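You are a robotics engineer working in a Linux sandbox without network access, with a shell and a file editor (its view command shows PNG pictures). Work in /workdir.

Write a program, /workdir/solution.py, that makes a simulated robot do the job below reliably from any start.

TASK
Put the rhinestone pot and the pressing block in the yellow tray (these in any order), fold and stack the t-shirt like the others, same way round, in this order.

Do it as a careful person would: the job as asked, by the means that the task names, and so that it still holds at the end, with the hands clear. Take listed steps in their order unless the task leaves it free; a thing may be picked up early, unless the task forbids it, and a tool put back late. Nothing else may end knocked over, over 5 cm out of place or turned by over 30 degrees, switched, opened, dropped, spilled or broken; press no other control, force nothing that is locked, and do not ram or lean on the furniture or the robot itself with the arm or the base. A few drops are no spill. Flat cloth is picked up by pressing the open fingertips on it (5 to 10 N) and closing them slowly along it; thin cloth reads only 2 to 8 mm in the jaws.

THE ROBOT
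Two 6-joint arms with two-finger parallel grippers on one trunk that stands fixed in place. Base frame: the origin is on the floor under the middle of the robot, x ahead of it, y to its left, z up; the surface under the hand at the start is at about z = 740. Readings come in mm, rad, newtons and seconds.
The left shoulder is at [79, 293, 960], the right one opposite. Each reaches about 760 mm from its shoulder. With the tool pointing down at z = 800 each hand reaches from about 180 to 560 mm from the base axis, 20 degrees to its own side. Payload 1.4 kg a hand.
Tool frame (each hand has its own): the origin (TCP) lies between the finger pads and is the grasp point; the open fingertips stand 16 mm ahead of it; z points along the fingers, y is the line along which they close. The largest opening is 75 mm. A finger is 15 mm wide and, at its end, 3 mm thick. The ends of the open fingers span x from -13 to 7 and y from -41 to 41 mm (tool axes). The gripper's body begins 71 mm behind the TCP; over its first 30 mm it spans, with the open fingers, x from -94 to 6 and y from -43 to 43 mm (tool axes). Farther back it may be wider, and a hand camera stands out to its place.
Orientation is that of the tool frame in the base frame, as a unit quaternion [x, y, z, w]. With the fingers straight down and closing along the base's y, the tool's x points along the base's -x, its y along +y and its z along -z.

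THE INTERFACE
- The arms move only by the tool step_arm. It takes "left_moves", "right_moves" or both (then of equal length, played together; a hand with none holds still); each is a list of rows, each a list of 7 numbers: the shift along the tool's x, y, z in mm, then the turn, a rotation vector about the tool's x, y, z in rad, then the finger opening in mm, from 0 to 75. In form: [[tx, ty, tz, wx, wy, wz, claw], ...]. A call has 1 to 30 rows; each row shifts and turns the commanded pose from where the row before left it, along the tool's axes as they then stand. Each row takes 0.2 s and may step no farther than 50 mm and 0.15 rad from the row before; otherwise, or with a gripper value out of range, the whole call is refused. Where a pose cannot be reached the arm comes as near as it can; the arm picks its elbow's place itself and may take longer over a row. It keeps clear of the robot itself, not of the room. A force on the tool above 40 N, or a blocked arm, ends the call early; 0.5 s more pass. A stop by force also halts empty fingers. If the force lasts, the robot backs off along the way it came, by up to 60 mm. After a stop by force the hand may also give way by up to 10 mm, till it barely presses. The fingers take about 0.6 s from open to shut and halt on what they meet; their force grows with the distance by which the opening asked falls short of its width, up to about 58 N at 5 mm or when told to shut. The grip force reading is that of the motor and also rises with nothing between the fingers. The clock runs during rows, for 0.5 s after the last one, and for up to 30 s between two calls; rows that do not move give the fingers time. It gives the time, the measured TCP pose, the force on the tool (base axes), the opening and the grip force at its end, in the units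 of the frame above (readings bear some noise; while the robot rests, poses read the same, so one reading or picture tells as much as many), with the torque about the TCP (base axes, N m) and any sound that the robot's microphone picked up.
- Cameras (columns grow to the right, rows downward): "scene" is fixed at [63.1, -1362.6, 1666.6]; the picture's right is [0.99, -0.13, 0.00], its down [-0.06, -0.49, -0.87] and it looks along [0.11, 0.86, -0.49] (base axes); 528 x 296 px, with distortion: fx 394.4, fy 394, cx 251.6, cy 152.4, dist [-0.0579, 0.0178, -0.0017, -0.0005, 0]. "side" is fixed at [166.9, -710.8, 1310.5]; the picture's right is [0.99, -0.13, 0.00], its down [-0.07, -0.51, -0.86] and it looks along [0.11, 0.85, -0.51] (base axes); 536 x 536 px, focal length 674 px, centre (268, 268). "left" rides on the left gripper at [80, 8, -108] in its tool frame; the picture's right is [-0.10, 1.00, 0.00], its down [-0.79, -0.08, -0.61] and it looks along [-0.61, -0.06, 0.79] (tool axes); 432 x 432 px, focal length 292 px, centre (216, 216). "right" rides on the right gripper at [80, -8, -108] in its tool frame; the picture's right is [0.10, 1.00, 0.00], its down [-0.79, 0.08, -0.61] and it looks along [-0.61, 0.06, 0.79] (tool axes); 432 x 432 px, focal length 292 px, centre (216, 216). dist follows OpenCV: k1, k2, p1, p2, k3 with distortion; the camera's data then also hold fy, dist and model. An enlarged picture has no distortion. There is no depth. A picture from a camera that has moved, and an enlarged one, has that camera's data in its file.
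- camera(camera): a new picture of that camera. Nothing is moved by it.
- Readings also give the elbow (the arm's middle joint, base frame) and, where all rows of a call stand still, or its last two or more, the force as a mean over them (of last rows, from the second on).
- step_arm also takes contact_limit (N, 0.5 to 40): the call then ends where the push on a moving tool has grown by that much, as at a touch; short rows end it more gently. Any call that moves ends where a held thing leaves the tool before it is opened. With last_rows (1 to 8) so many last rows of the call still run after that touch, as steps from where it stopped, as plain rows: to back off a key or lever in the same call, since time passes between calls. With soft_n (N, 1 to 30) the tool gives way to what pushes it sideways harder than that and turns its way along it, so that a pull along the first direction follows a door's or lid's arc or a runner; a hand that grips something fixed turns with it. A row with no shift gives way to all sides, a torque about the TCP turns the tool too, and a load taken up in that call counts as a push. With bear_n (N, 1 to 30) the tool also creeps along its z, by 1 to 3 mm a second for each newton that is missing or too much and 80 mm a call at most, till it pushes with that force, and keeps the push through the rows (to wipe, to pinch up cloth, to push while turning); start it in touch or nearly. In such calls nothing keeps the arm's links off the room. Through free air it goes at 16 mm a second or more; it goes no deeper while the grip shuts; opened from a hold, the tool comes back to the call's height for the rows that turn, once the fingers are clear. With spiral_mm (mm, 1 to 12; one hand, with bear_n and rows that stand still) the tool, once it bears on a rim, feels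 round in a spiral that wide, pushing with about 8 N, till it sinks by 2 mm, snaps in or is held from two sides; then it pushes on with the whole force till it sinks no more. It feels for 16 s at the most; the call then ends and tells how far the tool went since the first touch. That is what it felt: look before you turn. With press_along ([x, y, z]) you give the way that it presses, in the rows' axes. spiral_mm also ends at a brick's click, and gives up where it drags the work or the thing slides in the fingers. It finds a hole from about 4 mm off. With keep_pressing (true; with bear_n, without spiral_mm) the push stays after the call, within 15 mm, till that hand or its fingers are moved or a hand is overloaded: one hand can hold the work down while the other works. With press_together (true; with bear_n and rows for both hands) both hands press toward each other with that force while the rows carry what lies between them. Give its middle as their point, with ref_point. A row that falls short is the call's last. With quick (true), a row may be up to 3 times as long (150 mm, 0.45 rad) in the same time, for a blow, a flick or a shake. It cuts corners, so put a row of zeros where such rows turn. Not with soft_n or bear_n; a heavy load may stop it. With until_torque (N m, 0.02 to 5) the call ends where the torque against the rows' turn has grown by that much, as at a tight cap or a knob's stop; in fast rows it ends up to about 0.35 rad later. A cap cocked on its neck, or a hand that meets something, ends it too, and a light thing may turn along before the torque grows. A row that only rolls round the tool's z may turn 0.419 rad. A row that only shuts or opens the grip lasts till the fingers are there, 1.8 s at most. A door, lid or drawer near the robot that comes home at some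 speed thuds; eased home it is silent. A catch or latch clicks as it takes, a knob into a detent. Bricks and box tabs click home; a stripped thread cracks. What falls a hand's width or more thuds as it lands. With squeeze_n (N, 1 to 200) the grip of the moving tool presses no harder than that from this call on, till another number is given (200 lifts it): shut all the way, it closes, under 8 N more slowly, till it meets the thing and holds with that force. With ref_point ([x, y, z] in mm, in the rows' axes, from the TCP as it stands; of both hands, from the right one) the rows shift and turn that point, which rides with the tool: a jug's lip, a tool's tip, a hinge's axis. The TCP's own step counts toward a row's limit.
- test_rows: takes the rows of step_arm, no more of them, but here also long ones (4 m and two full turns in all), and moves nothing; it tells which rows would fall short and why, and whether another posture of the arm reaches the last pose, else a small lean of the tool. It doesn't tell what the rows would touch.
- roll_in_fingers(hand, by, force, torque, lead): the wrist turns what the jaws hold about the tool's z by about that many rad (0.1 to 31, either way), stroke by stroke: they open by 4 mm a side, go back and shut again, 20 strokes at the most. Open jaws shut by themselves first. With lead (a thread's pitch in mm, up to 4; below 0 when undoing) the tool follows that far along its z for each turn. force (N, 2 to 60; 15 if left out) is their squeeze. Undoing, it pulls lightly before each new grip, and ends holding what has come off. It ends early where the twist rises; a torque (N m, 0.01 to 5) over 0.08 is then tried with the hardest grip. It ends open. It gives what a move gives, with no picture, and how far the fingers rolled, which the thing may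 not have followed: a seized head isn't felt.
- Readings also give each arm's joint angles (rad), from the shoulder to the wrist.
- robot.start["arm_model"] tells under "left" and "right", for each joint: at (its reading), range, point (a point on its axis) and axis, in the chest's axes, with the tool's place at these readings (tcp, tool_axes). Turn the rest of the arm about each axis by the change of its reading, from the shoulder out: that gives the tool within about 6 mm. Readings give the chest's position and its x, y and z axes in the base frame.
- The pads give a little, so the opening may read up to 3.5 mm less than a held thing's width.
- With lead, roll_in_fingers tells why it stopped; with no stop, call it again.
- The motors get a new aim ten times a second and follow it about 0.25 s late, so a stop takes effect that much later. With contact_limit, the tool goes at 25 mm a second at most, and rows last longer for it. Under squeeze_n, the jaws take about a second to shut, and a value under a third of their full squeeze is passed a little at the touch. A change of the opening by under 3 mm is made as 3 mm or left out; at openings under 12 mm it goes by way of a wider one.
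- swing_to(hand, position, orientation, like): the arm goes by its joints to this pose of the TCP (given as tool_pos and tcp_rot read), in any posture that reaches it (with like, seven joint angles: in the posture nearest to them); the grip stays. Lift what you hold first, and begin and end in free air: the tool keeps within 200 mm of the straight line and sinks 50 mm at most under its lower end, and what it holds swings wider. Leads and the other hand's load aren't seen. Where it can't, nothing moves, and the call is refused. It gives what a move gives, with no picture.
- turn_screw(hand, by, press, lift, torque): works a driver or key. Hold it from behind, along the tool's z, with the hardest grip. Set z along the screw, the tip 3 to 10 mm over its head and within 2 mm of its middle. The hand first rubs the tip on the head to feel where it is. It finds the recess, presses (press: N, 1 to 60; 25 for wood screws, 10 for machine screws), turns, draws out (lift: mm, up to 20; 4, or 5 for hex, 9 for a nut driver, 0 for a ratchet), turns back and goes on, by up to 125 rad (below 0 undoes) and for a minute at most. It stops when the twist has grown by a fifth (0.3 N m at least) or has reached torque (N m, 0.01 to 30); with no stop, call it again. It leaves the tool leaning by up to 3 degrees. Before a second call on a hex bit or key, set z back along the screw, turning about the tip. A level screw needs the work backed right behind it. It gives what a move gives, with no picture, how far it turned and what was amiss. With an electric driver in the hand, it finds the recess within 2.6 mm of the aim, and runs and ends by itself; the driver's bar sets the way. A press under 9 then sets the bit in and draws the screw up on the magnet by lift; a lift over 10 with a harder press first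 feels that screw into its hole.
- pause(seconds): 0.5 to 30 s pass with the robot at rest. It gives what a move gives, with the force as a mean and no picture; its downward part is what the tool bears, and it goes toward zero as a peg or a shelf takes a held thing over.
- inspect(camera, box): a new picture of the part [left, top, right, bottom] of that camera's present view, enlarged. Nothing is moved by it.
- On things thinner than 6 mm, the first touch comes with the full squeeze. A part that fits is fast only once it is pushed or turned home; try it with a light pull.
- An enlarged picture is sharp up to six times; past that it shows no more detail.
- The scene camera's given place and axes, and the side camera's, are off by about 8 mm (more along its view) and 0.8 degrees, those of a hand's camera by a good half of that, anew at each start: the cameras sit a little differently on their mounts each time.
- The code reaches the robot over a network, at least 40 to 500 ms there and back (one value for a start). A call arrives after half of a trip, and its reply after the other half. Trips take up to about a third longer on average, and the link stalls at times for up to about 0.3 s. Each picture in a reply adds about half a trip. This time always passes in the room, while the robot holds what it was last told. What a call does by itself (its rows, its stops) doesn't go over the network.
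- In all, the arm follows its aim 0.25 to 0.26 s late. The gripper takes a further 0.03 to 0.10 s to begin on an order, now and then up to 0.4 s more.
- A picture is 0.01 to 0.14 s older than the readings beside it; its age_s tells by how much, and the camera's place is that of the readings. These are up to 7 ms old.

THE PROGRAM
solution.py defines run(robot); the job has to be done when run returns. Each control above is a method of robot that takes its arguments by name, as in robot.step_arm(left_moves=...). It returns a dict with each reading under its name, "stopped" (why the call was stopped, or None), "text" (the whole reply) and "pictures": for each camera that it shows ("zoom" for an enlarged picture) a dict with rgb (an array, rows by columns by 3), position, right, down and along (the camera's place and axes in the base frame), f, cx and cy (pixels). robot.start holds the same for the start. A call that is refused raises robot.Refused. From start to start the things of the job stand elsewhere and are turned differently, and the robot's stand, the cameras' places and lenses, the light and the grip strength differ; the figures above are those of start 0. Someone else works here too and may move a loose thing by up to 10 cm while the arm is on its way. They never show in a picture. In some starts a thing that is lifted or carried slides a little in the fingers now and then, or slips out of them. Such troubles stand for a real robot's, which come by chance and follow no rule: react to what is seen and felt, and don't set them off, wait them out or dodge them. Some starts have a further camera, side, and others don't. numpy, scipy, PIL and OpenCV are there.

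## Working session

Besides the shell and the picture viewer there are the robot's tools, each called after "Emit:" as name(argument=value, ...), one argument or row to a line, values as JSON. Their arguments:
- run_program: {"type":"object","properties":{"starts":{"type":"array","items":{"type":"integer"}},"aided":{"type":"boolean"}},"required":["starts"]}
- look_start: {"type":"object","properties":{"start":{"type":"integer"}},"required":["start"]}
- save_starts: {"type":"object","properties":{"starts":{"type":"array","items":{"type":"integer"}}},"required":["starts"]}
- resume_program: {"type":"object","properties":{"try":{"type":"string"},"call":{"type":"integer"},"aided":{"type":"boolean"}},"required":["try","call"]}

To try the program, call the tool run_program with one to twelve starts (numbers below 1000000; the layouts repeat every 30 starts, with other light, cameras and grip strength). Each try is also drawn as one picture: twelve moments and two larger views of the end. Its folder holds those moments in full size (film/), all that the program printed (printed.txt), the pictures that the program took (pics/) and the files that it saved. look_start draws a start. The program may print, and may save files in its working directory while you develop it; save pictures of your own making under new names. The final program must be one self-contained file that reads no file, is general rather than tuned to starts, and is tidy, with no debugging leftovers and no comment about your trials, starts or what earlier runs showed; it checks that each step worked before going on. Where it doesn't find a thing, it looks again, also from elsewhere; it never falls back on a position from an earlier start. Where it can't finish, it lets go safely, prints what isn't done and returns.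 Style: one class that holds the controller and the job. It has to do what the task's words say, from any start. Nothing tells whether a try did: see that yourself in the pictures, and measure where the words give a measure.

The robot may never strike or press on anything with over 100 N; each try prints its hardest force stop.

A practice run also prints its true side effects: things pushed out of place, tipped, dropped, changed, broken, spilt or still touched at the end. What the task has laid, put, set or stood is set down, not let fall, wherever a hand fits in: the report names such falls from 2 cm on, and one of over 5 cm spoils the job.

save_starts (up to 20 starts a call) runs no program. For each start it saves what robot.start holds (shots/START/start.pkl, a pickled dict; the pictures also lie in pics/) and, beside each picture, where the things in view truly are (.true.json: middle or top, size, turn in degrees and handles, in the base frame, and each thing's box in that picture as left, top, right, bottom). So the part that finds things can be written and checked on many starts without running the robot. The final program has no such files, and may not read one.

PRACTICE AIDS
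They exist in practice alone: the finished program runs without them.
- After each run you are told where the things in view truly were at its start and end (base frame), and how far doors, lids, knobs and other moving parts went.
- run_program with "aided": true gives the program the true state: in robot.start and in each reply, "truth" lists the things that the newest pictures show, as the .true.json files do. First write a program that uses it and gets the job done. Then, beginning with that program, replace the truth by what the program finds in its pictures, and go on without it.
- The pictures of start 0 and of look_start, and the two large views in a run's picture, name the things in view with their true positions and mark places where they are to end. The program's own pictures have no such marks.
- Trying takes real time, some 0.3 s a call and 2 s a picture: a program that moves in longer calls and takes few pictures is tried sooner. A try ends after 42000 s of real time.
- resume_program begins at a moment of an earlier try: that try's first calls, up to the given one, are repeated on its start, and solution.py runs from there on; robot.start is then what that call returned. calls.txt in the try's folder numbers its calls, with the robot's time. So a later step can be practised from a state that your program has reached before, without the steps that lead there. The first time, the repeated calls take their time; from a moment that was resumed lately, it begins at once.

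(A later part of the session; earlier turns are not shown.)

View /workdir/v.png

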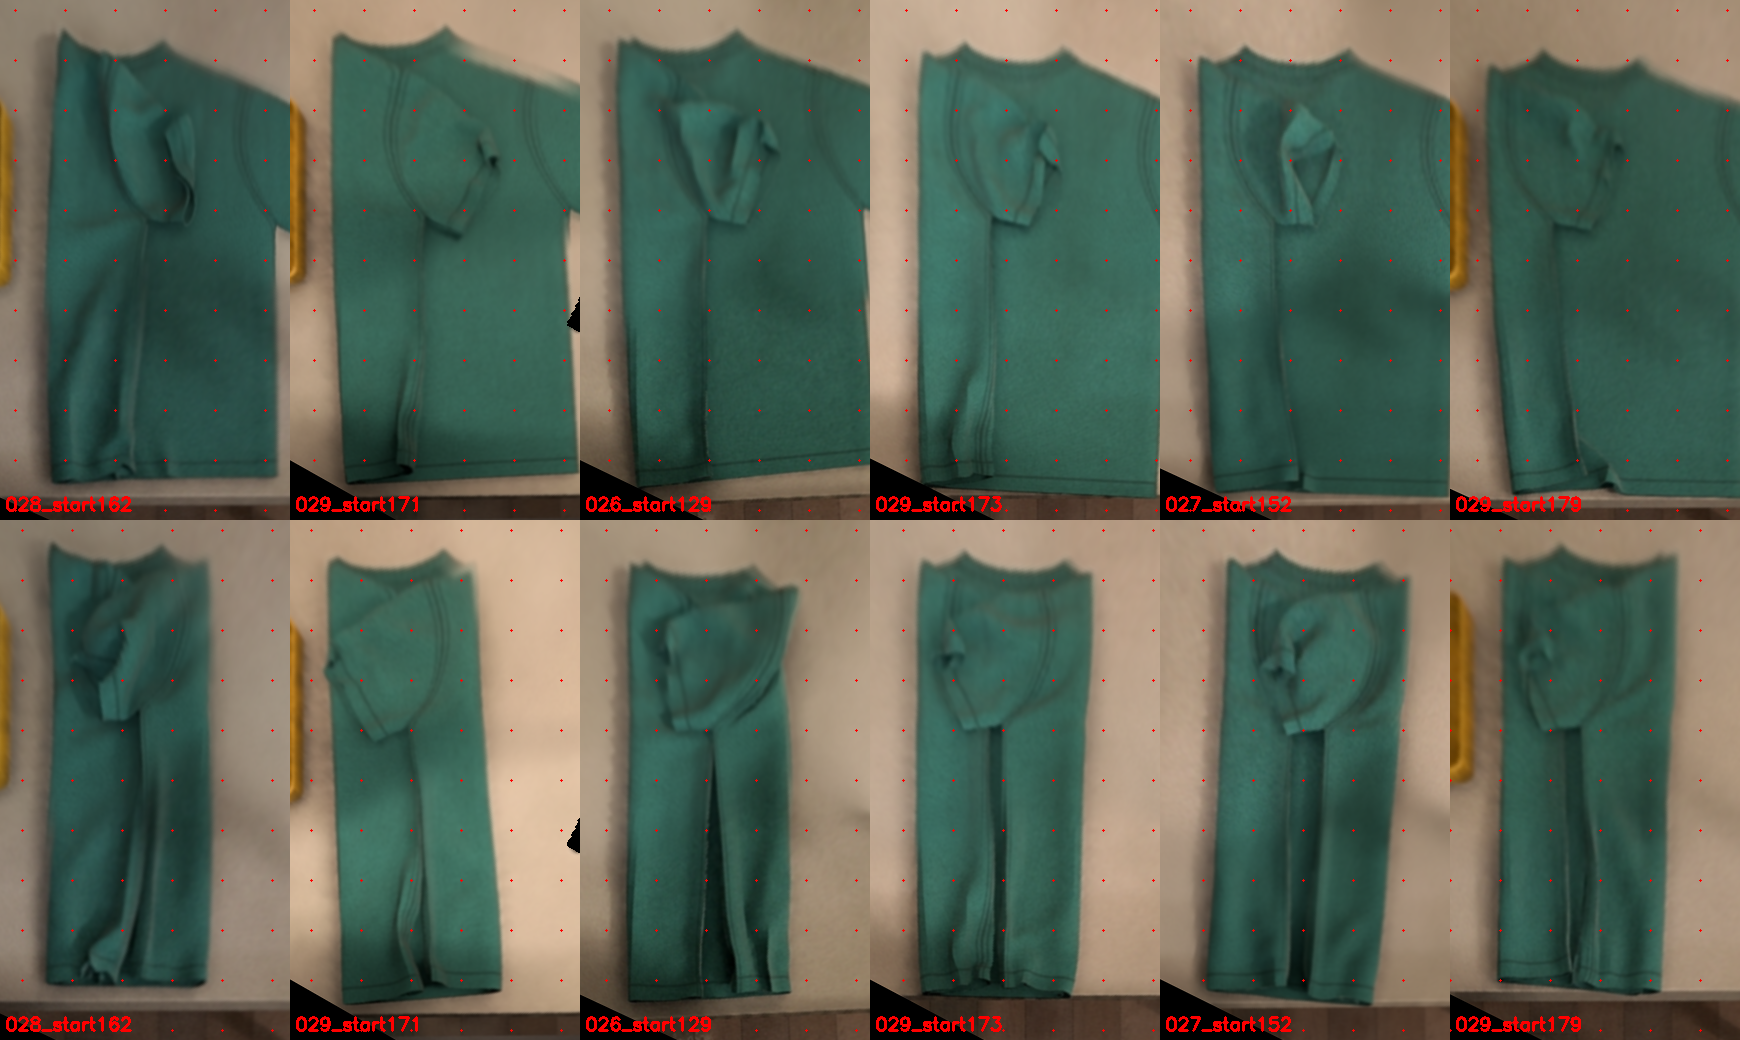

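```bash
cd /workdir && wc -l job.py && sed -n 1,420p job.py
```

```text
1115 job.py
"""Puts the rhinestone pot and the pressing block in the tray, then folds the t-shirt and stacks it.

Both sides of the shirt are folded in and the hem is laid over the collar. The packet is spun round on
the table, hung from its fold and laid on the pile, which brings the collar to the top. That takes both
hands, so the pile is slid to where both reach and slid back afterwards.

Lengths are in mm. A pose on the table is (x, y, angle); a shirt's angle points toward its collar.
"""
from contextlib import suppress

import cv2
import numpy as np
from numpy import radians as rad
from scipy.optimize import least_squares
from scipy.spatial import cKDTree
from scipy.spatial.transform import Rotation

HANDS = ("left", "right")
SIDE = {"left": 1, "right": -1}
OTHER = {"left": "right", "right": "left"}
JOINTS = [0, 1, 3, 4, 5, 6]
UP = np.array([0.0, 0.0, 1.0])
TABLE = 740.0
PILE_TOP = TABLE + 42
TIP = np.array([-3.0, 0.0, 16.0])
ELBOW = 0.55
LAG = np.array([0.004, 0.014, 0.014, 0.010, 0.012, 0.011])
STIFFNESS = np.array([80.0, 80.0, 80.0, 10.0, 10.0, 10.0])
FINGERTIPS = np.array([[4.5, -39.3, 16.0], [4.5, 39.3, 16.0]])
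# Spheres that cover an arm: link (upper arm, forearm, wrist, tool), centre and radius; the last two are the fingers.
HULL = np.array([(0, 200, 0, 0, 45), (0, 275, 0, 0, 65), (1, 58, -45, 0, 65), (1, 145, -25, 0, 38), (1, 200, -11, 0, 40),
                 (1, 245, 0, 0, 51), (2, 31, 3, 0, 45), (2, 95, -22, 0, 38), (3, -45, 0, -154, 35), (3, -45, 0, -110, 33),
                 (3, -80, -42, -64, 18), (3, -80, 42, -64, 18), (3, -8, -50, -66, 18), (3, -8, 50, -66, 18),
                 (3, 20, 0, -118, 14), (3, 55, 0, -118, 14), (3, 90, 0, -118, 20), (3, -30, 0, -35, 24), (3, -3, 0, 0, 20)])


def mirrored(half):
    return np.vstack([half, np.array(half)[::-1] * [1, -1]]).astype(float)


def oblong(length, width):
    return mirrored([(-length / 2, width / 2), (length / 2, width / 2)])


SHIRT = mirrored([(0, 167), (262, 167), (247, 206), (337, 262), (347, 257), (382, 198), (409, 142), (440, 66),
                  (452, 54), (441, 35), (436, 15)])
FOLDED = mirrored([(-112, 84), (-40, 91), (95, 92), (103, 66), (113, 54), (103, 35), (98, 15)])
LID = 21 * np.c_[np.cos(rad(np.arange(0, 360, 15))), np.sin(rad(np.arange(0, 360, 15)))]
# What is looked for: its colour, its outline and holes from above, between which heights, and the angles to try.
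LOOKS = dict(shirt=("teal", [SHIRT], (3, 3), np.arange(-30, 31, 5)),
             pile=("teal", [FOLDED], (10, 32), np.arange(-45, 46, 5)),
             stack=("teal", [FOLDED], (10, 56), np.arange(-30, 31, 5)),
             tray=("yellow", [oblong(170, 110)], (4, 24), np.arange(-90, 90, 3)),
             pot=("dark", [LID, oblong(28, 28)], (31, 33), np.arange(0, 90, 10)),
             fallen=("pale", [oblong(23, 34)], (30, 38), np.arange(-90, 90, 10)),
             block=("brown", [oblong(75, 36)], (9, 26), np.arange(-90, 90, 5)))
# What goes in the tray: half length and half width, and its place along the tray.
# "fallen" is the pot, should it come to lie on its side in the tray.
LOOSE = dict(pot=(np.array([21.0, 21.0]), 46), fallen=(np.array([8.0, 20.0]), 52), block=(np.array([37.5, 18.0]), -28))
TRAY = np.array([85.0, 55.0])
# The table stands in a corner: how far the walls are behind and to the left of the flat shirt's hem.
CORNER = np.array([575.0, 605.0])
# How far from the shirt's middle its left (1) and right (-1) side are folded, at the hem and at the shoulder.
CREASE = {1: np.array([85.0, 87.0]), -1: np.array([90.0, 90.0])}
# The packet's way onto the pile: along and across it, height over it, the two hands' lean and their pitch.
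LAYING = [(130, 10, 260, (50, 15), 0), (125, 10, 179, (50, 15), 0), (60, 10, 172, (50, 15), 5),
          (-5, 5, 120, (50, 15), 15), (-65, 0, 55, (40, 22), 30), (-86, 0, 20, (36, 26), 30)]


def rot(vector):
    return cv2.Rodrigues(np.asarray(vector, float))[0]


def rotvec(matrix):
    return Rotation.from_matrix(matrix).as_rotvec()


def norm(vector):
    return float(np.linalg.norm(vector))


def heading(angle):
    return np.array([np.cos(angle), np.sin(angle), 0.0])


def bearing(vector):
    return float(np.arctan2(vector[1], vector[0]))


def wrap(angle, period=2 * np.pi):
    return (angle + period / 2) % period - period / 2


def tool(yaw=0.0, tilt=0.0, roll=0.0):
    """Fingers down and rolled, then leant by tilt so that they point toward the bearing yaw."""
    return rot(yaw * UP) @ rot([0, -tilt, 0]) @ rot(roll * UP) @ np.diag([-1.0, 1.0, -1.0])


def blend(a, b, share):
    return a @ rot(rotvec(a.T @ b) * share)


def placed(points, pose):
    """Plane points given in the frame pose = (x, y, angle), in the base frame."""
    return np.asarray(points, float) @ rot(pose[2] * UP)[:2, :2].T + pose[:2]


def local(points, pose):
    return (np.asarray(points, float)[..., :2] - pose[:2]) @ rot(pose[2] * UP)[:2, :2]


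def block_gap(block, points):
    """Distances of points from a block (pose, half sizes, top), and the ways in which they grow."""
    pose, half, top = block
    flat = local(points, pose)
    beyond = np.c_[np.abs(flat) - half, points[:, 2] - top]
    away = np.where(beyond.max(1, keepdims=True) > 0, np.maximum(beyond, 0), beyond == beyond.max(1, keepdims=True))
    away /= np.linalg.norm(away, axis=1)[:, None]
    return (away * beyond).sum(1), (away * np.c_[np.sign(flat), np.ones(len(flat))]) @ rot(pose[2] * UP).T


def outline_points(polygon):
    """Points a millimetre apart along a clockwise polygon, with their outward normals."""
    points, normals = [], []
    for a, b in zip(polygon, np.roll(polygon, -1, 0)):
        n = int(norm(b - a)) + 1
        points.append(a + (b - a) * ((np.arange(n) + 0.5) / n)[:, None])
        normals.append(np.tile([a[1] - b[1], b[0] - a[0]], (n, 1)) / norm(b - a))
    return np.vstack(points), np.vstack(normals)


def align(edge, polygon, pose, limit=np.inf):
    """The pose at which the polygon, as far to the left as limit, best fits edge points with their normals."""
    points, normals = outline_points(polygon)
    points, normals = points[points[:, 1] < limit], normals[points[:, 1] < limit]
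    tree = cKDTree(np.c_[points, 30 * normals])
    for gate in (45, 35, 25, 18, 14, 12):
        distance, index = tree.query(np.c_[local(edge, pose), 30 * local(edge[:, 2:], pose * [0, 0, 1])])
        seen, index = edge[distance < gate], index[distance < gate]
        if len(seen) < 60:
            raise RuntimeError("the cloth does not lie where it should")
        pose = least_squares(lambda x: ((local(seen, x) - points[index]) * normals[index]).sum(1), pose,
                             loss="cauchy", f_scale=gate / 6, x_scale=[1, 1, 0.005]).x
    return pose


def border(edge, pose, axis, sign, near, span, gate=45):
    """Where the side that faces one way of an axis of pose lies at both ends of a span (at near, if unseen)."""
    points, normals = local(edge, pose), local(edge[:, 2:], pose * [0, 0, 1])
    share = (points[:, 1 - axis] - span[0]) / (span[1] - span[0])
    use = (sign * normals[:, axis] > 0.7) & (share > 0) & (share < 1) & (np.abs(points[:, axis] - near) < gate)
    if use.sum() < 20:
        return np.full(2, float(near))
    share, value = share[use], points[use, axis]
    return least_squares(lambda x: np.r_[x[0] * (1 - share) + x[1] * share - value, 0.3 * (x[1] - x[0])],
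                         [np.median(value)] * 2, loss="soft_l1", f_scale=3).x


def fit_folded(edge, pose, length):
    """For folded cloth whose lower edge has its middle about at pose: that pose, the cloth's length,
    and where its left and right sides lie at both ends."""
    edge = edge[(np.abs(local(edge, pose) - [length / 2, 0]) < [length / 2 + 60, 135]).all(1)]
    if len(edge) < 200:
        raise RuntimeError("the t-shirt does not lie where it should")
    turn = np.angle(np.sum(((edge[:, 2] + 1j * edge[:, 3]) * np.exp(-1j * pose[2])) ** 4)) / 4
    pose = np.r_[placed([length / 2, 0], pose) - length / 2 * heading(pose[2] + turn)[:2], pose[2] + turn]
    for gate in (60, 35, 35):
        sides = np.array([border(edge, pose, 1, side, 90 * side, (10, length - 20), gate) for side in (1, -1)])
        lower = border(edge, pose, 0, -1, 0, (-70, 70), gate)
        turn = (np.diff(sides.mean(0)) * length - np.diff(lower) * 140)[0] / (length ** 2 + 140 ** 2)
        pose = np.r_[placed([lower.mean(), sides.mean() - turn * length / 2], pose), pose[2] + turn]
    return pose, float(np.percentile(local(edge, pose)[:, 0], 96)), sides


def project(view, points):
    q = (points - view["position"]) @ view["axes"]
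    depth = np.where(q[..., 2:] > 1, q[..., 2:], np.nan)
    return view["centre"] + view["f"] * q[..., :2] / depth


def ground(view, pixels, z):
    rays = np.c_[(pixels - view["centre"]) / view["f"], np.ones(len(pixels))] @ view["axes"].T
    return view["position"] + rays * ((z - view["position"][2]) / np.minimum(rays[:, 2], -1e-3))[:, None]


def tealness(rgb):
    return (rgb[..., 1] - rgb[..., 0]) / (rgb[..., 1] + rgb[..., 0] + 12)


class Job:
    def __init__(self, robot):
        self.robot = robot
        self.now = robot.start
        self.model, self.error, self.aim, self.joints, self.drag, self.width = ({} for _ in range(6))
        self.hidden, self.seen, self.shirt, self.corner = {}, {}, None, np.array([900.0, 700.0])
        self.blocks = dict(stand=(np.zeros(3), (158, 450), 880), table=(np.zeros(3), (2000, 2000), TABLE))
        for hand in HANDS:
            self.load_model(hand, robot.start["arm_model"][hand])
            self.blocks[hand] = np.r_[self.model[hand]["points"][0, :2], 0], (58, 50), 970
            self.error[hand] = np.zeros(12)
            self.width[hand] = min(75.0, self.now[hand + "_width"])
            self.resync(hand)

    # ---- kinematics

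    def load_model(self, hand, model):
        chest = np.array(self.now["chest position"])
        axes = np.array(model["axis"])[JOINTS]
        limits = np.array(model["range"])[JOINTS] + [0.05, -0.05]
        limits[2, 0] = ELBOW
        self.model[hand] = dict(
            at=np.array(model["at"])[JOINTS], limits=limits, points=np.array(model["point"])[JOINTS] + chest,
            axes=axes / np.linalg.norm(axes, axis=1)[:, None], tcp=np.array(model["tcp"]) + chest,
            tool=Rotation.from_matrix(np.array(model["tool_axes"]).T).as_matrix())

    def forward(self, hand, q):
        """TCP, tool axes, joint places and joint axes at the angles q."""
        m = self.model[hand]
        turn, shift, points, axes = np.eye(3), np.zeros(3), [], []
        for point, axis, angle in zip(m["points"], m["axes"], q - m["at"]):
            points.append(turn @ point + shift)
            axes.append(turn @ axis)
            turn = turn @ rot(axis * angle)
            shift = points[-1] - turn @ point
        return turn @ m["tcp"] + shift, turn @ m["tool"], np.array(points), np.array(axes)

    def fingertips(self, hand, q):
        """Where the middle between the fingertips truly is at the readings q, and the tool's axes."""
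        p, axes = self.forward(hand, q + self.error[hand][:6])[:2]
        return p + axes @ TIP, axes

    def read_joints(self, hand):
        return np.array(self.now[hand + "_joint angles"])[JOINTS]

    def pose(self, hand):
        return self.fingertips(hand, self.read_joints(hand))

    def goal(self, hand):
        return self.fingertips(hand, self.joints[hand])

    def arrange(self, wishes, seeds=None, firm=1.0, turning=25.0, level=0.0):
        """Joints that put the fingertips at the wished places, clear of everything, with the tool
        turned as nearly as wished; and by how many mm that fails."""
        q = {**self.joints, **(seeds or {})}
        link, radius = HULL[:, 0].astype(int), HULL[:, 4]
        moved = np.arange(6) <= np.array([1, 2, 3, 5])[link][:, None]
        low, high = np.vstack([self.model[hand]["limits"] for hand in HANDS]).T
        free = np.repeat([hand in wishes for hand in HANDS], 6)
        x = np.clip(np.r_[q["left"], q["right"]], low, high)
        for _ in range(80):
            rows, wants, centres, rates, fault = [], [], [], [], 0.0
            for n, hand in enumerate(HANDS):
                p, axes, points, spins = self.forward(hand, x[6 * n:6 * n + 6] + self.error[hand][:6])
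                own = np.eye(12)[6 * n:6 * n + 6]
                along = points[2:5] - points[1:4]
                along /= np.linalg.norm(along, axis=1)[:, None]
                frames = np.r_[np.stack([along, np.cross(spins[1:4], along), spins[1:4]], -1), [axes]]
                centre = np.einsum("kij,kj->ki", frames[link], HULL[:, 1:4]) + np.r_[points[1:4], [p]][link]
                rate = np.einsum("kji,jm->kim", np.cross(spins, centre[:, None] - points) * moved[..., None], own)
                centres.append(centre)
                rates.append(rate)
                if hand not in wishes:
                    continue
                tip = p + axes @ TIP
                miss = wishes[hand][0] - tip
                rows += [firm * np.cross(spins, tip - points).T @ own, turning * spins.T @ own,
                         level * np.cross(spins, axes[:, 1]).T[2:] @ own]
                wants += [firm * miss, turning * rotvec(wishes[hand][1] @ axes.T), [-level * axes[2, 1]]]
                fault = max(fault, firm * norm(miss))
                for name, block in self.blocks.items():
                    gap, away = block_gap(block, centre)
                    lack = np.where(np.arange(len(gap)) < len(gap) - 2 * (name == "table" or name in HANDS), radius + 12 - gap, 0)
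                    rows.append(np.einsum("ki,kim->km", away, rate)[lack > 0])
                    wants.append(lack[lack > 0])
                    fault = max(fault, lack.max())
            apart = centres[0][:, None] - centres[1]
            distance = np.linalg.norm(apart, axis=-1)
            lack = radius[:, None] + radius + 22 - distance
            i, j = np.nonzero(lack > 0)
            rows.append(np.einsum("ki,kim->km", apart[i, j] / distance[i, j, None], rates[0][i] - rates[1][j]))
            wants.append(lack[i, j])
            jac, want = np.vstack(rows), np.concatenate(wants)
            fault = max(fault, lack.max())
            slope = jac.T @ want
            jac = jac * (free & ~((x <= low) & (slope < 0)) & ~((x >= high) & (slope > 0)))
            step = np.linalg.solve(jac.T @ jac + (400 + 250 * firm * fault) * np.eye(12), jac.T @ want)
            x, before = np.clip(x + step * 0.12 / max(0.12, np.abs(step).max()), low, high), x
            if norm(x - before) < 4e-4:
                break
        return {hand: x[6 * n:6 * n + 6] for n, hand in enumerate(HANDS) if hand in wishes}, fault

    def home(self, hands):
        return {hand: self.model[hand]["at"] for hand in hands}

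    # ---- moving

    def resync(self, hand):
        self.joints[hand] = self.read_joints(hand)
        self.aim[hand] = self.forward(hand, self.joints[hand])[:2]
        self.drag[hand] = np.zeros(6)

    def anchor(self, hand):
        """After a move that was cut short, make the commanded pose a known one again."""
        self.resync(hand)
        like = list(self.now[hand + "_joint angles"])
        like[3] = max(like[3], ELBOW)
        with suppress(self.robot.Refused):
            self.now = self.robot.swing_to(hand=hand, position=list(self.now[hand + "_tool_pos"]),
                                           orientation=list(self.now[hand + "_tcp_rot"]), like=like)
        self.joints[hand] = self.read_joints(hand)

    def send(self, tracks, **options):
        """Play (joints, opening, push) samples, with joint friction and give fed forward; False if stopped."""
        poses = {}
        for hand, track in tracks.items():
            poses[hand] = [(*self.aim[hand], self.width[hand])]
            for q, width, push in track:
                self.drag[hand] = np.clip(self.drag[hand] + (q - self.joints[hand]) / 0.006, -1, 1)
                self.joints[hand] = q
                p, axes, points, spins = self.forward(hand, q)
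                torque = np.cross(spins, p + axes @ TIP - points) @ (-push * UP) / 1000
                aim = q + LAG * self.drag[hand] + torque / STIFFNESS
                limits = self.model[hand]["limits"] + [-0.04, 0.04]
                poses[hand].append((*self.forward(hand, np.clip(aim, *limits.T))[:2], width))
            self.aim[hand], self.width[hand] = poses[hand][-1][:2], poses[hand][-1][2]
        rows = {hand: [] for hand in tracks}
        count = len(next(iter(tracks.values())))
        for i in range(count):
            legs = {hand: (path[i], path[i + 1]) for hand, path in poses.items()}
            parts = 1 + int(max(max(norm(b[0] - a[0]) / 49, norm(rotvec(a[1].T @ b[1])) / 0.147)
                                for a, b in legs.values()))
            for hand, (a, b) in legs.items():
                turn = rotvec(a[1].T @ b[1]) / parts
                for k in range(parts):
                    shift = (a[1] @ rot(turn * k)).T @ (b[0] - a[0]) / parts
                    rows[hand].append([float(x) for x in (*shift, *turn, np.clip(b[2], 0, 75))])
        for first in range(0, len(next(iter(rows.values()))), 30):
            self.now = self.robot.step_arm(**{hand + "_moves": rows[hand][first:first + 30] for hand in rows}, **options)
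            stopped = self.now["stopped"]
            if stopped or "short by" in self.now["text"]:
                self.note("TROUBLE", self.now["text"])  # dev
                for hand in rows:
                    self.anchor(hand)
                if stopped or count == 1:
                    return not stopped
                reached = np.argmin([sum(norm(track[i][0] - self.joints[hand]) for hand, track in tracks.items())
                                     for i in range(count)])
                return self.send({hand: track[min(reached + 2, count - 1):] for hand, track in tracks.items()}, **options)
        return True

    def follow(self, paths, level=0.0, **options):
        """Run along (fingertip place, axes, opening, push) samples, one per row."""
        tracks, q = {hand: [] for hand in paths}, None
        for samples in zip(*paths.values()):
            wishes = dict(zip(paths, samples))
            q, fault = self.arrange(wishes, q, level=level)
            if fault > 5: self.note("FAULT", round(fault), [w[0].round() for w in wishes.values()])  # dev
            for hand, wish in wishes.items():
                tracks[hand].append((q[hand], *wish[2:]))
        return self.send(tracks, **options)

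    def line(self, targets, step=30.0, rows=1, rest=0, push=(0.0, 0.0), **options):
        """Straight lines to (fingertip place, axes, opening); None keeps a part as it is."""
        ends = {}
        for hand, target in targets.items():
            start = (*self.goal(hand), self.width[hand])
            end = [a if b is None else b for a, b in zip(start, target)]
            ends[hand] = start, end
            rows = max(rows, int(norm(end[0] - start[0]) / step) + 1, int(norm(rotvec(start[1].T @ end[1])) / 0.11) + 1)
        shares = np.r_[np.arange(1, rows + 1) / rows, np.ones(rest)]
        return self.follow({
            hand: [(a[0] + (b[0] - a[0]) * t, blend(a[1], b[1], t), a[2] + (b[2] - a[2]) * t,
                    push[0] + (push[1] - push[0]) * t) for t in shares] for hand, (a, b) in ends.items()}, **options)

    def shift(self, hands, by, back=0.0, **options):
        """Move the hands by a vector, and back along their fingers."""
        return self.line({hand: (self.goal(hand)[0] + by - back * self.goal(hand)[1][:, 2], None, None)
                          for hand in hands}, **options)

    def jaws(self, hands, opening, **options):
        return self.line({hand: (None, None, opening) for hand in hands}, **options)

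    def travel(self, targets, rest=2):
        """Move through free air by the joints, giving way where the arms would come too close."""
        wishes = {hand: (np.array(p, float), axes) for hand, (p, axes, _) in targets.items()}
        ends, fault = self.arrange(wishes, self.home(wishes))
        if fault > 5: self.note("FAULT goal", round(fault), [w[0].round() for w in wishes.values()])  # dev
        for _ in range(3):
            rows = 1 + int(max(max(np.abs(q - self.joints[hand]).max() / 0.12,
                                   norm(wishes[hand][0] - self.goal(hand)[0]) / 42) for hand, q in ends.items()))
            tracks, q = {hand: [] for hand in ends}, None
            for t in np.r_[np.arange(1, rows + 1) / rows, np.ones(rest)]:
                between = {hand: self.joints[hand] + (end - self.joints[hand]) * t for hand, end in ends.items()}
                q, fault = self.arrange({hand: self.fingertips(hand, between[hand]) for hand in ends}, q or between, 0.15)
                if fault > 10: self.note("FAULT way", round(fault))  # dev
                for hand, (_, _, opening) in targets.items():
                    tracks[hand].append((q[hand] if t < 1 else ends[hand], opening, 0.0))
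            if self.send(tracks):
                return
            self.shift(ends, 40 * UP)
        raise RuntimeError("an arm's way is blocked")

    def park(self, *hands):
        for hand in hands:
            place = np.array([260.0, 400.0 * SIDE[hand] - 50, 945.0])
            if self.goal(hand)[0][2] < 880:
                self.shift([hand], (900 - self.goal(hand)[0][2]) * UP)
            if norm(self.goal(hand)[0] - place) > 20:
                self.travel({hand: (place, tool(), 75.0)}, rest=0)

    # ---- seeing

    def look(self, hand):
        return self.view(hand, self.robot.camera(camera=hand)["pictures"][hand])

    def peek(self, hand, target, yaw=None, height=1130.0):
        """The views (one, or none if out of reach) that have the table point target ahead of the fingers."""
        self.park(OTHER[hand])
        if yaw is None:
            yaw = bearing(target[:2] - self.model[hand]["points"][0, :2]) / 2
```

```bash
cd /workdir && sed -n 420,800p job.py
```

```text
            yaw = bearing(target[:2] - self.model[hand]["points"][0, :2]) / 2
        for z in np.arange(height, 940, -20.0):
            for tilt in rad([0, 8, 16, 24]):
                axes = tool(yaw, tilt)
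                sight = axes @ [-0.36, 0, 0.93]
                p = np.r_[target[:2], TABLE] + sight * (z - TABLE) / sight[2] - axes @ ([80, 0, -108] - TIP)
                if p[0] > 215 and self.arrange({hand: (p, axes)}, self.home([hand]), turning=200)[1] < 1:
                    self.travel({hand: (p, axes, 75.0)})
                    return [self.look(hand)]
        return []

    def view(self, hand, picture):
        """A hand camera's picture with the camera's place in the tool frame, as it is read."""
        p = np.array(self.now[hand + "_tool_pos"])
        axes = Rotation.from_quat(self.now[hand + "_tcp_rot"]).as_matrix()
        view = dict(hand=hand, q=self.read_joints(hand), f=picture["f"],
                    rgb=cv2.GaussianBlur(picture["rgb"].astype(np.float32), (0, 0), 0.8),
                    centre=np.array([picture["cx"], picture["cy"]]) - 0.5,
                    mount=axes.T @ (picture["position"] - p),
                    mount_axes=axes.T @ np.array([picture[k] for k in ("right", "down", "along")]).T)
        return self.locate(view, self.error[hand])

    def mounted(self, view, error):
        return dict(view, position=view["mount"] + view["mount_axes"] @ error[6:9],
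                    axes=view["mount_axes"] @ rot(error[9:]))

    def locate(self, view, error):
        p, axes = self.forward(view["hand"], view["q"] + error[:6])[:2]
        view = self.mounted(view, error)
        return dict(view, position=p + axes @ view["position"], axes=axes @ view["axes"])

    def find_fingers(self, views):
        """The pixels that the open gripper hides in every view, and its two fingertips."""
        score = np.max([np.maximum(v["rgb"].max(-1) / (0.62 * np.percentile(v["rgb"][..., 1], 90)),
                                   tealness(v["rgb"]) / 0.1) for v in views], 0)
        mask = cv2.morphologyEx((score < 1).astype(np.uint8), cv2.MORPH_OPEN, np.ones((2, 2)))
        mask[:150] = 0
        labels = cv2.connectedComponents(mask)[1]
        tips = []
        for left, right in ((90, 216), (216, 340)):
            count = np.bincount(labels[260:300, left:right].ravel())
            count[0] = 0
            ys, xs = np.nonzero(labels[:300, left:right] == count.argmax())
            tips.append((xs[ys < ys.min() + 4].mean() + left, ys.min()))
        return cv2.dilate(mask, np.ones((7, 7))) > 0, np.array(tips)

    def cloth_edges(self, view):
        """Pixels where cloth ends against the table, and pixels just outside them."""
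        rgb = view["rgb"]
        mask = cv2.morphologyEx((tealness(rgb) > 0.09).astype(np.uint8), cv2.MORPH_OPEN, np.ones((3, 3)))
        found = [np.zeros((0, 4))]
        for contour in cv2.findContours(mask, cv2.RETR_EXTERNAL, cv2.CHAIN_APPROX_NONE)[0]:
            if len(contour) > 60:
                c = contour[:, 0].astype(float)
                along = np.roll(c, -3, 0) - np.roll(c, 3, 0)
                out = along[:, ::-1] * [-1, 1] / (np.linalg.norm(along, axis=1)[:, None] + 1e-9)
                probe = np.round(c + 5 * out).astype(int)
                inside = (probe >= 0).all(1) & (probe < mask.shape[::-1]).all(1)
                c, out, (x, y) = c[inside], out[inside], probe[inside].T
                free = ~self.hidden[view["hand"]][y, x] & (rgb[y, x, 0] > 0.5 * np.median(rgb[..., 1][mask > 0]))
                found.append(np.c_[c + 0.6 * out, c + 2 * out][free])
        return np.split(np.vstack(found), 2, axis=1)

    def paint(self, view, colour):
        """+1 for the pixels of that colour, -1 for the others, 0 for those that can't tell."""
        rgb, seen = view["rgb"], ~self.hidden[view["hand"]]
        teal = tealness(rgb) > 0.1
        bare = rgb[seen & ~teal]
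        r, g, b = np.moveaxis(rgb / np.median(bare[bare[:, 1] >= np.percentile(bare[:, 1], 30)], 0), -1, 0)
        warm, ruddy = r - b > 0.25 * r + 0.02, r - g > 0.38 * (r - b)
        if colour == "dark":
            shade = r / (cv2.morphologyEx(r, cv2.MORPH_CLOSE, np.ones((25, 25))) + 0.01)
            vote = np.where(teal, -1, np.clip((0.68 - shade) / 0.15, -1, 1))
        elif colour == "pale":
            vote = np.where(warm | teal | (r < 0.45), -1, 1)
        elif colour == "yellow":
            vote = np.where(warm, 1.0 - ruddy, np.where((r < 0.4) & ~teal, 0, -1))
        else:
            vote = np.where(teal if colour == "teal" else warm & ruddy, 1, -1)
        return (vote * seen).astype(np.float32)

    def match(self, views, name, near=None, radius=0.0):
        """The pose at which the thing's outline best fits the views, and how well (1 at best)."""
        colour, polygons, heights, angles = LOOKS[name]
        cell = 5.0 if colour == "teal" else 2.0
        xs, ys = np.arange(100, self.corner[0], cell), np.arange(-850, self.corner[1], cell)
        angles = rad(angles) + (near[2] if name == "stack" else 0)
        grid = np.stack([*np.meshgrid(xs, ys, indexing="ij"), np.full((len(xs), len(ys)), TABLE)], -1)
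        total, count = np.zeros((2, len(xs), len(ys)), np.float32)
        for view in views:
            paint = self.paint(view, colour)
            vote = np.min([cv2.remap(paint, np.nan_to_num(project(view, grid + z * UP), nan=-9).astype(np.float32),
                                     None, cv2.INTER_LINEAR) for z in heights], 0)
            total, count = total + vote, count + np.abs(vote)
        seen = total / np.maximum(count, 1)
        middle = (polygons[0].min(0) + polygons[0].max(0)) / 2
        half = int(np.linalg.norm(polygons[0] - middle, axis=1).max() / cell) + 8
        best = (-np.inf, None)
        for angle in angles:
            shape = np.zeros((2 * half + 1,) * 2, np.uint8)
            corners = [placed(polygon - middle, np.array([0, 0, angle])) / cell + half for polygon in polygons]
            cv2.fillPoly(shape, [np.round(c[:, ::-1] * 16).astype(np.int32) for c in corners], 1, shift=4)
            around = cv2.dilate(shape, np.ones((9, 9))) - shape
            kernel = (shape / shape.sum() - around / around.sum()) / 2
            score = cv2.filter2D(seen, -1, kernel.astype(np.float32), borderType=cv2.BORDER_CONSTANT)
            if near is not None:
                score[np.linalg.norm(grid[..., :2] - near[:2], axis=-1) > radius] = -1
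            at = np.unravel_index(score.argmax(), score.shape)
            if score[at] > best[0]:
                best = score[at], np.r_[placed(-middle, np.r_[grid[at][:2], angle]), angle]
        self.note("match", name, best[1][:2].round(), np.degrees(best[1][2]).round(), round(float(best[0]), 2))  # dev
        return best[1], float(best[0])

    def rim(self, views, low, high):
        """Points and outward normals of the cloth's outline; its edges reach from height low to high."""
        found = [np.zeros((0, 4))]
        for view in views:
            edge, outside = self.cloth_edges(view)
            out = (ground(view, outside, low) - ground(view, edge, low))[:, :2]
            near, far = ground(view, edge, low)[:, :2], ground(view, edge, high)[:, :2]
            averted = ((near - view["position"][:2]) * out).sum(1, keepdims=True) > 0
            found.append(np.c_[np.where(averted, far, near), out / np.linalg.norm(out, axis=1)[:, None]])
        return np.vstack(found)

    def calibrate(self, views, tips, shirt):
        """Fit joint offsets, camera mounts and the shirt's pose to its outline in all views."""
        points, normals = outline_points(SHIRT)
        tree = cKDTree(np.c_[points, 30 * normals])
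        edges = [[e[::max(1, len(e) // 90)] for e in self.cloth_edges(v)] for v in views]
        spread = np.r_[rad([0.7, 0.8, 1.2, 2.5, 2.0, 3.0]), 3, 3, 8, rad([0.5, 0.5, 0.5])]
        spread = np.r_[spread, spread, 60, 60, 0.15]

        def unpack(x):
            x = x * spread
            errors = dict(left=x[:12], right=x[12:24])
            return errors, shirt + x[24:], [self.locate(v, errors[v["hand"]]) for v in views]

        def pair(x, gate):
            _, pose, located = unpack(x)
            pairs = []
            for view, (edge, outside) in zip(located, edges):
                a, b = (local(ground(view, e, TABLE + 3), pose) for e in (edge, outside))
                distance, index = tree.query(np.c_[a, 30 * (b - a) / np.linalg.norm(b - a, axis=1)[:, None]])
                pairs.append((edge[distance < gate], index[distance < gate]))
            return pairs

        def misfit(x, pairs):
            errors, pose, located = unpack(x)
            gaps = []
            for view, (edge, index) in zip(located, pairs):
                seen = ground(view, edge, TABLE + 3)
                gap = ((local(seen, pose) - points[index]) * normals[index]).sum(1)
                gaps.append(gap * view["f"] / np.linalg.norm(seen - view["position"], axis=1))
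            return np.concatenate(gaps), errors

        def residual(x, pairs, scale):
            gaps, errors = misfit(x, pairs)
            parts = [x, np.sign(gaps) * np.sqrt(np.log1p((gaps / scale) ** 2)) * 0.6]
            for hand in tips:
                view = self.mounted(next(v for v in views if v["hand"] == hand), errors[hand])
                parts.append((project(view, FINGERTIPS) - tips[hand]).ravel() / 1.2)
            return np.concatenate(parts)

        x = np.zeros(27)
        for gate, scale in ((70, 15), (50, 10), (35, 6), (25, 3), (18, 2), (15, 1.5)):
            pairs = pair(x, gate)
            x = least_squares(residual, x, args=(pairs, scale), max_nfev=5).x
        self.error, pose, _ = unpack(x)
        return pose, float(np.median(np.abs(misfit(x, pairs)[0])))

    def survey(self):
        """Find the flat shirt, and learn from it where the hands and their cameras truly are."""
        views = [self.view(hand, self.robot.start["pictures"][hand]) for hand in HANDS]
        for x, y in ((300, -50), (360, -130), (360, 30)):
            self.travel({"left": ([x, y + 250, 985], tool(rad(-25)), 75), "right": ([x, y - 250, 985], tool(rad(15)), 75)})
            views += [self.look(hand) for hand in HANDS]
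            for hand in HANDS:
                self.hidden[hand] = self.find_fingers([v for v in views if v["hand"] == hand])[0]
            shirt, score = self.match(views, "shirt")
            if score < 0.3:
                continue
            tips = {}
            for hand, side in SIDE.items():
                for u, v, yaw, z in ((250, 170, 15, 1130), (150, 120, -75, 1050), (330, 60, -35, 1100), (290, 190, -20, 980)):
                    views += self.peek(hand, placed([u, side * v], shirt), rad(yaw * side), z)
                self.hidden[hand], tips[hand] = self.find_fingers([v for v in views if v["hand"] == hand])
            self.shirt, misfit = self.calibrate(views, tips, shirt)
            self.note("shirt", self.shirt.round(3), "misfit", round(misfit, 2))  # dev
            if misfit < 2:
                x, y = self.shirt[:2] + CORNER
                self.blocks["back wall"] = np.array([x + 500, y, 0]), (500, 3000), 3000
                self.blocks["side wall"] = np.array([x, y + 500, 0]), (3000, 500), 3000
                self.corner = np.array([x, y])
                return
        raise RuntimeError("the t-shirt was not found")

    def seek(self, name, hand, spots, radius, height, good):
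        """Look at one spot after the other till the thing is found, then at the thing itself from a height."""
        for spot in spots:
            views = self.peek(hand, spot)
            pose, score = self.match(views, name, spot, radius)
            if score > 0.28 and (score < good + 0.1 or norm(pose[:2] - spot[:2]) > 70):
                views = self.peek(hand, pose, height=height)
                pose, score = self.match(views, name, pose, 110)
            if score > good:
                return pose, views
        raise RuntimeError(f"the {name} was not found")

    def find(self, *names):
        """Find the tray or a loose thing by the first of its looks that fits; returns that one's name."""
        spots = [placed(spot, self.shirt) for spot in ((180, 330), (100, 470), (100, 200), (330, 430), (320, 150))]
        for name in names:
            with suppress(RuntimeError):
                good = 0.72 if name == "fallen" else 0.5
                self.seen[name] = self.seek(name, "left", [self.seen.pop(name, spots[0]), *spots], 260, 1020, good)[0]
                return name
        raise RuntimeError(f"the {names[0]} was not found")

    def find_pile(self, name, spots, radius):
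        """The pose of the pile, or of the stack that it is with the t-shirt on it, and its outline."""
        pose, views = self.seek(name, "right", spots, radius, 1130, 0.42)
        self.mosaic(views, pose, PILE_TOP + 10 + 20 * (name == "stack"), 200, name)  # dev
        edge = self.rim(views, *(TABLE + np.array(LOOKS[name][2]) - 2))
        return align(edge, FOLDED, pose), edge

    # ---- the tray

    def in_tray(self, name):
        corners = LID if name == "pot" else oblong(*2 * LOOSE[name][0])
        return (np.abs(local(placed(corners, self.seen[name]), self.seen["tray"])) < TRAY - 2).all()

    def slot(self, name, height):
        return np.r_[placed([LOOSE[name][1], 0], self.seen["tray"]), TABLE + height]

    def strain(self, place, axes):
        """By how many mm and degrees the left hand falls short of a pose."""
        q, fault = self.arrange({"left": (place, axes)}, self.home(["left"]), turning=200)
        return fault + np.degrees(norm(rotvec(self.fingertips("left", q["left"])[1].T @ axes)))

    def plan_grip(self, name, opening):
        """Tool axes to take the thing with, clear of its neighbours, and axes to set it down with."""
        thing, tray = self.seen[name], self.seen["tray"]
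        place = np.r_[thing[:2], TABLE + 8]
        near = [(pose, LOOSE[other][0], TABLE + 37) for other, pose in self.seen.items() if other in LOOSE and other != name]
        near += [(np.r_[placed([0, side * (TRAY[1] - 3)], tray), tray[2]], (TRAY[0], 3), TABLE + 24) for side in (1, -1)]
        near += [(np.r_[placed([side * (TRAY[0] - 3), 0], tray), tray[2]], (3, TRAY[1]), TABLE + 24) for side in (1, -1)]
        fingers = np.array([(x, side * (opening / 2 + 4), z) for side in (1, -1)
                            for x, z in ((10, 0), (-10, 0), (-27, -18), (-44, -36))])
        takes = rad(np.arange(-120, 121, 30)) if name == "pot" else thing[2] + rad([0, 180])
        puts = tray[2] + rad([0, 25, -25, 180] if name == "pot" else [0, 180])
        options = []
        for tilt in rad([10, 20, 0, 30, -10, -20]):
            cost, put = min((self.strain(self.slot(name, 12), tool(yaw, tilt)) + 0.1 * k, yaw) for k, yaw in enumerate(puts))
            for yaw in takes:
                axes = tool(yaw, tilt)
                room = min(block_gap(block, place + fingers @ axes.T)[0].min() for block in near)
                options.append((cost + self.strain(place, axes) + max(0, 14 - room) + abs(tilt - 0.2) + abs(wrap(yaw - put)) / 3,
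                                axes, tool(put, tilt)))
        self.note("grip cost", round(min(o[0] for o in options), 1))  # dev
        return min(options, key=lambda option: option[0])[1:]

    def carries(self, name):
        return -16 < self.now["left_width"] - 2 * LOOSE[name][0][1] < 8

    def settle(self, place, **options):
        """Bring the left fingertips to a place, and make up for what they stay off it."""
        done = self.line({"left": (place, None, None)}, step=12, rest=2, **options)
        off = place - self.pose("left")[0]
        return done and (norm(off) < 4 or self.shift(["left"], np.clip(off, -8, 8) * 0.7, rest=2))

    def let_go(self, opening):
        self.jaws(["left"], opening, rest=1)
        self.shift(["left"], 45 * UP, step=15)
        self.shift(["left"], 60 * UP)

    def move_to_tray(self, name):
        """One attempt; whatever goes wrong, the hand ends open above the table."""
        opening = 2 * LOOSE[name][0][1] + 28
        for _ in range(4):
            before = self.seen[name]
            take, put = self.plan_grip(name, opening)
            self.travel({"left": (np.r_[before[:2], TABLE + 100], take, 75.0)})
            pose, score = self.match([self.look("left")], name, before, 130)
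            if score < 0.45:
                return
            self.seen[name] = pose
            if norm(pose[:2] - before[:2]) < 20 and (name == "pot" or abs(wrap(pose[2] - before[2], np.pi)) < 0.2):
                break
        else:
            return
        if name != "pot":
            take = rot(wrap(pose[2] - before[2], np.pi) * UP) @ take
        place = np.r_[pose[:2], TABLE + 9]
        self.line({"left": (place + 45 * UP, take, opening)}, step=20, rest=2)
        pose, score = self.match([self.look("left")], name, pose, 130)
        if score > 0.35 and norm(pose[:2] - place[:2]) > 14:
            return self.shift(["left"], 60 * UP)
        if not self.settle(place) or self.pose("left")[0][2] > place[2] + 9:
            return self.let_go(opening)
        self.jaws(["left"], 0.0, rest=2, squeeze_n=16)
        self.shot("take", place, 150)  # dev
        height = self.pose("left")[0][2] - TABLE
        if not self.carries(name) or not self.shift(["left"], 44 * UP, step=15, rest=1):
            return self.let_go(opening)
        tray = self.seen["tray"]
        for _ in range(3):
            if not self.line({"left": (self.slot(name, height + 44), put, None)}, step=20, rest=2) or not self.carries(name):
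                return self.let_go(opening)
            view = [self.look("left")]
            pose, score = self.match(view, "tray", tray, 140)
            if score < max(0.25, self.match(view, "tray", self.seen["tray"], 12)[1] + 0.15):
                break
            self.seen["tray"] = pose
            put = rot(wrap(pose[2] - tray[2], np.pi) * UP) @ put
            tray = pose
        self.settle(self.slot(name, height + 30))
        self.line({"left": (self.slot(name, height + 2), None, None)}, step=8, rest=2)
        if self.pose("left")[0][2] > TABLE + height + 16:
            self.shift(["left"], 45 * UP, step=15)
            self.line({"left": (place + 44 * UP, take, None)}, step=20)
            self.settle(place)
        self.seen[name] = np.r_[self.pose("left")[0][:2], tray[2]]
        self.shot("put", self.slot(name, 0), 150)  # dev
        self.let_go(opening - 10)

    def fill_tray(self):
        for _ in range(9):
            self.find("tray")
            pot, block = self.find("pot", "fallen"), self.find("block")
            if self.in_tray(pot) and self.in_tray(block):
                return
            leaves_room = self.in_tray(pot) and local(self.seen[pot], self.seen["tray"])[0] > 32
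            self.move_to_tray(block if leaves_room else pot)
        raise RuntimeError("they would not go in")

    def tray_edge(self):
        return placed(oblong(*2 * TRAY), self.seen["tray"])[:, 1].min()

    # ---- the shirt

    def holds(self, hand):
        return self.now[hand + "_width"] > 0.9

    def pinch(self, grips, opening, force=5.0):
        """Pinch cloth by its edge, deeper where too little is caught. grips gives each hand's (place for
        the inner finger, outward direction, tool axes); returns where the inner fingers came down."""
        caught, hands = {}, list(grips)
        middle = np.mean([grip[0] for grip in grips.values()], 0)
        for deeper in (0, 12, 24):
            spots = {hand: grips[hand][0] + grips[hand][1] * (opening / 2 - deeper)
                     + np.clip(middle - grips[hand][0], -50, 50) * deeper / 100 for hand in hands}
            wishes = {hand: (np.r_[spots[hand], TABLE + 3], grips[hand][2]) for hand in hands}
            q = self.arrange(wishes, self.arrange(wishes, self.home(hands), 0.1, 400)[0], level=300)[0]
            axes = {hand: self.fingertips(hand, q[hand])[1] for hand in hands}

            def at(height):
                return {hand: (np.r_[spots[hand], TABLE + height + 10 * abs(axes[hand][2, 0])], axes[hand], opening)
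                        for hand in hands}

            if deeper:
                self.line(at(35), step=15)
            else:
                self.travel(at(65), rest=0)
            push = force + deeper / 8
            self.line(at(12), step=20, rest=1)
            self.line(at(2), rows=3, rest=2, push=(0, push))
            caught.update({hand: self.pose(hand)[0][:2] - grips[hand][1] * opening / 2 for hand in hands})
            for _ in range(3):
                if self.jaws(hands, 0.0, rows=3, push=(push, push), squeeze_n=200):
                    break
            self.shift(hands, 14 * UP, rows=2, rest=1)
            hands = [hand for hand in hands if not self.holds(hand) or deeper < 24 and self.now[hand + "_width"] < 1.35]
            if not hands:
                return caught
            self.note("MISSED", hands)  # dev
            self.jaws(hands, opening)
            self.shift(hands, 25 * UP)
        raise RuntimeError("the cloth could not be pinched")

    def scan(self):
        """Views of the shirt from hem to collar."""
```

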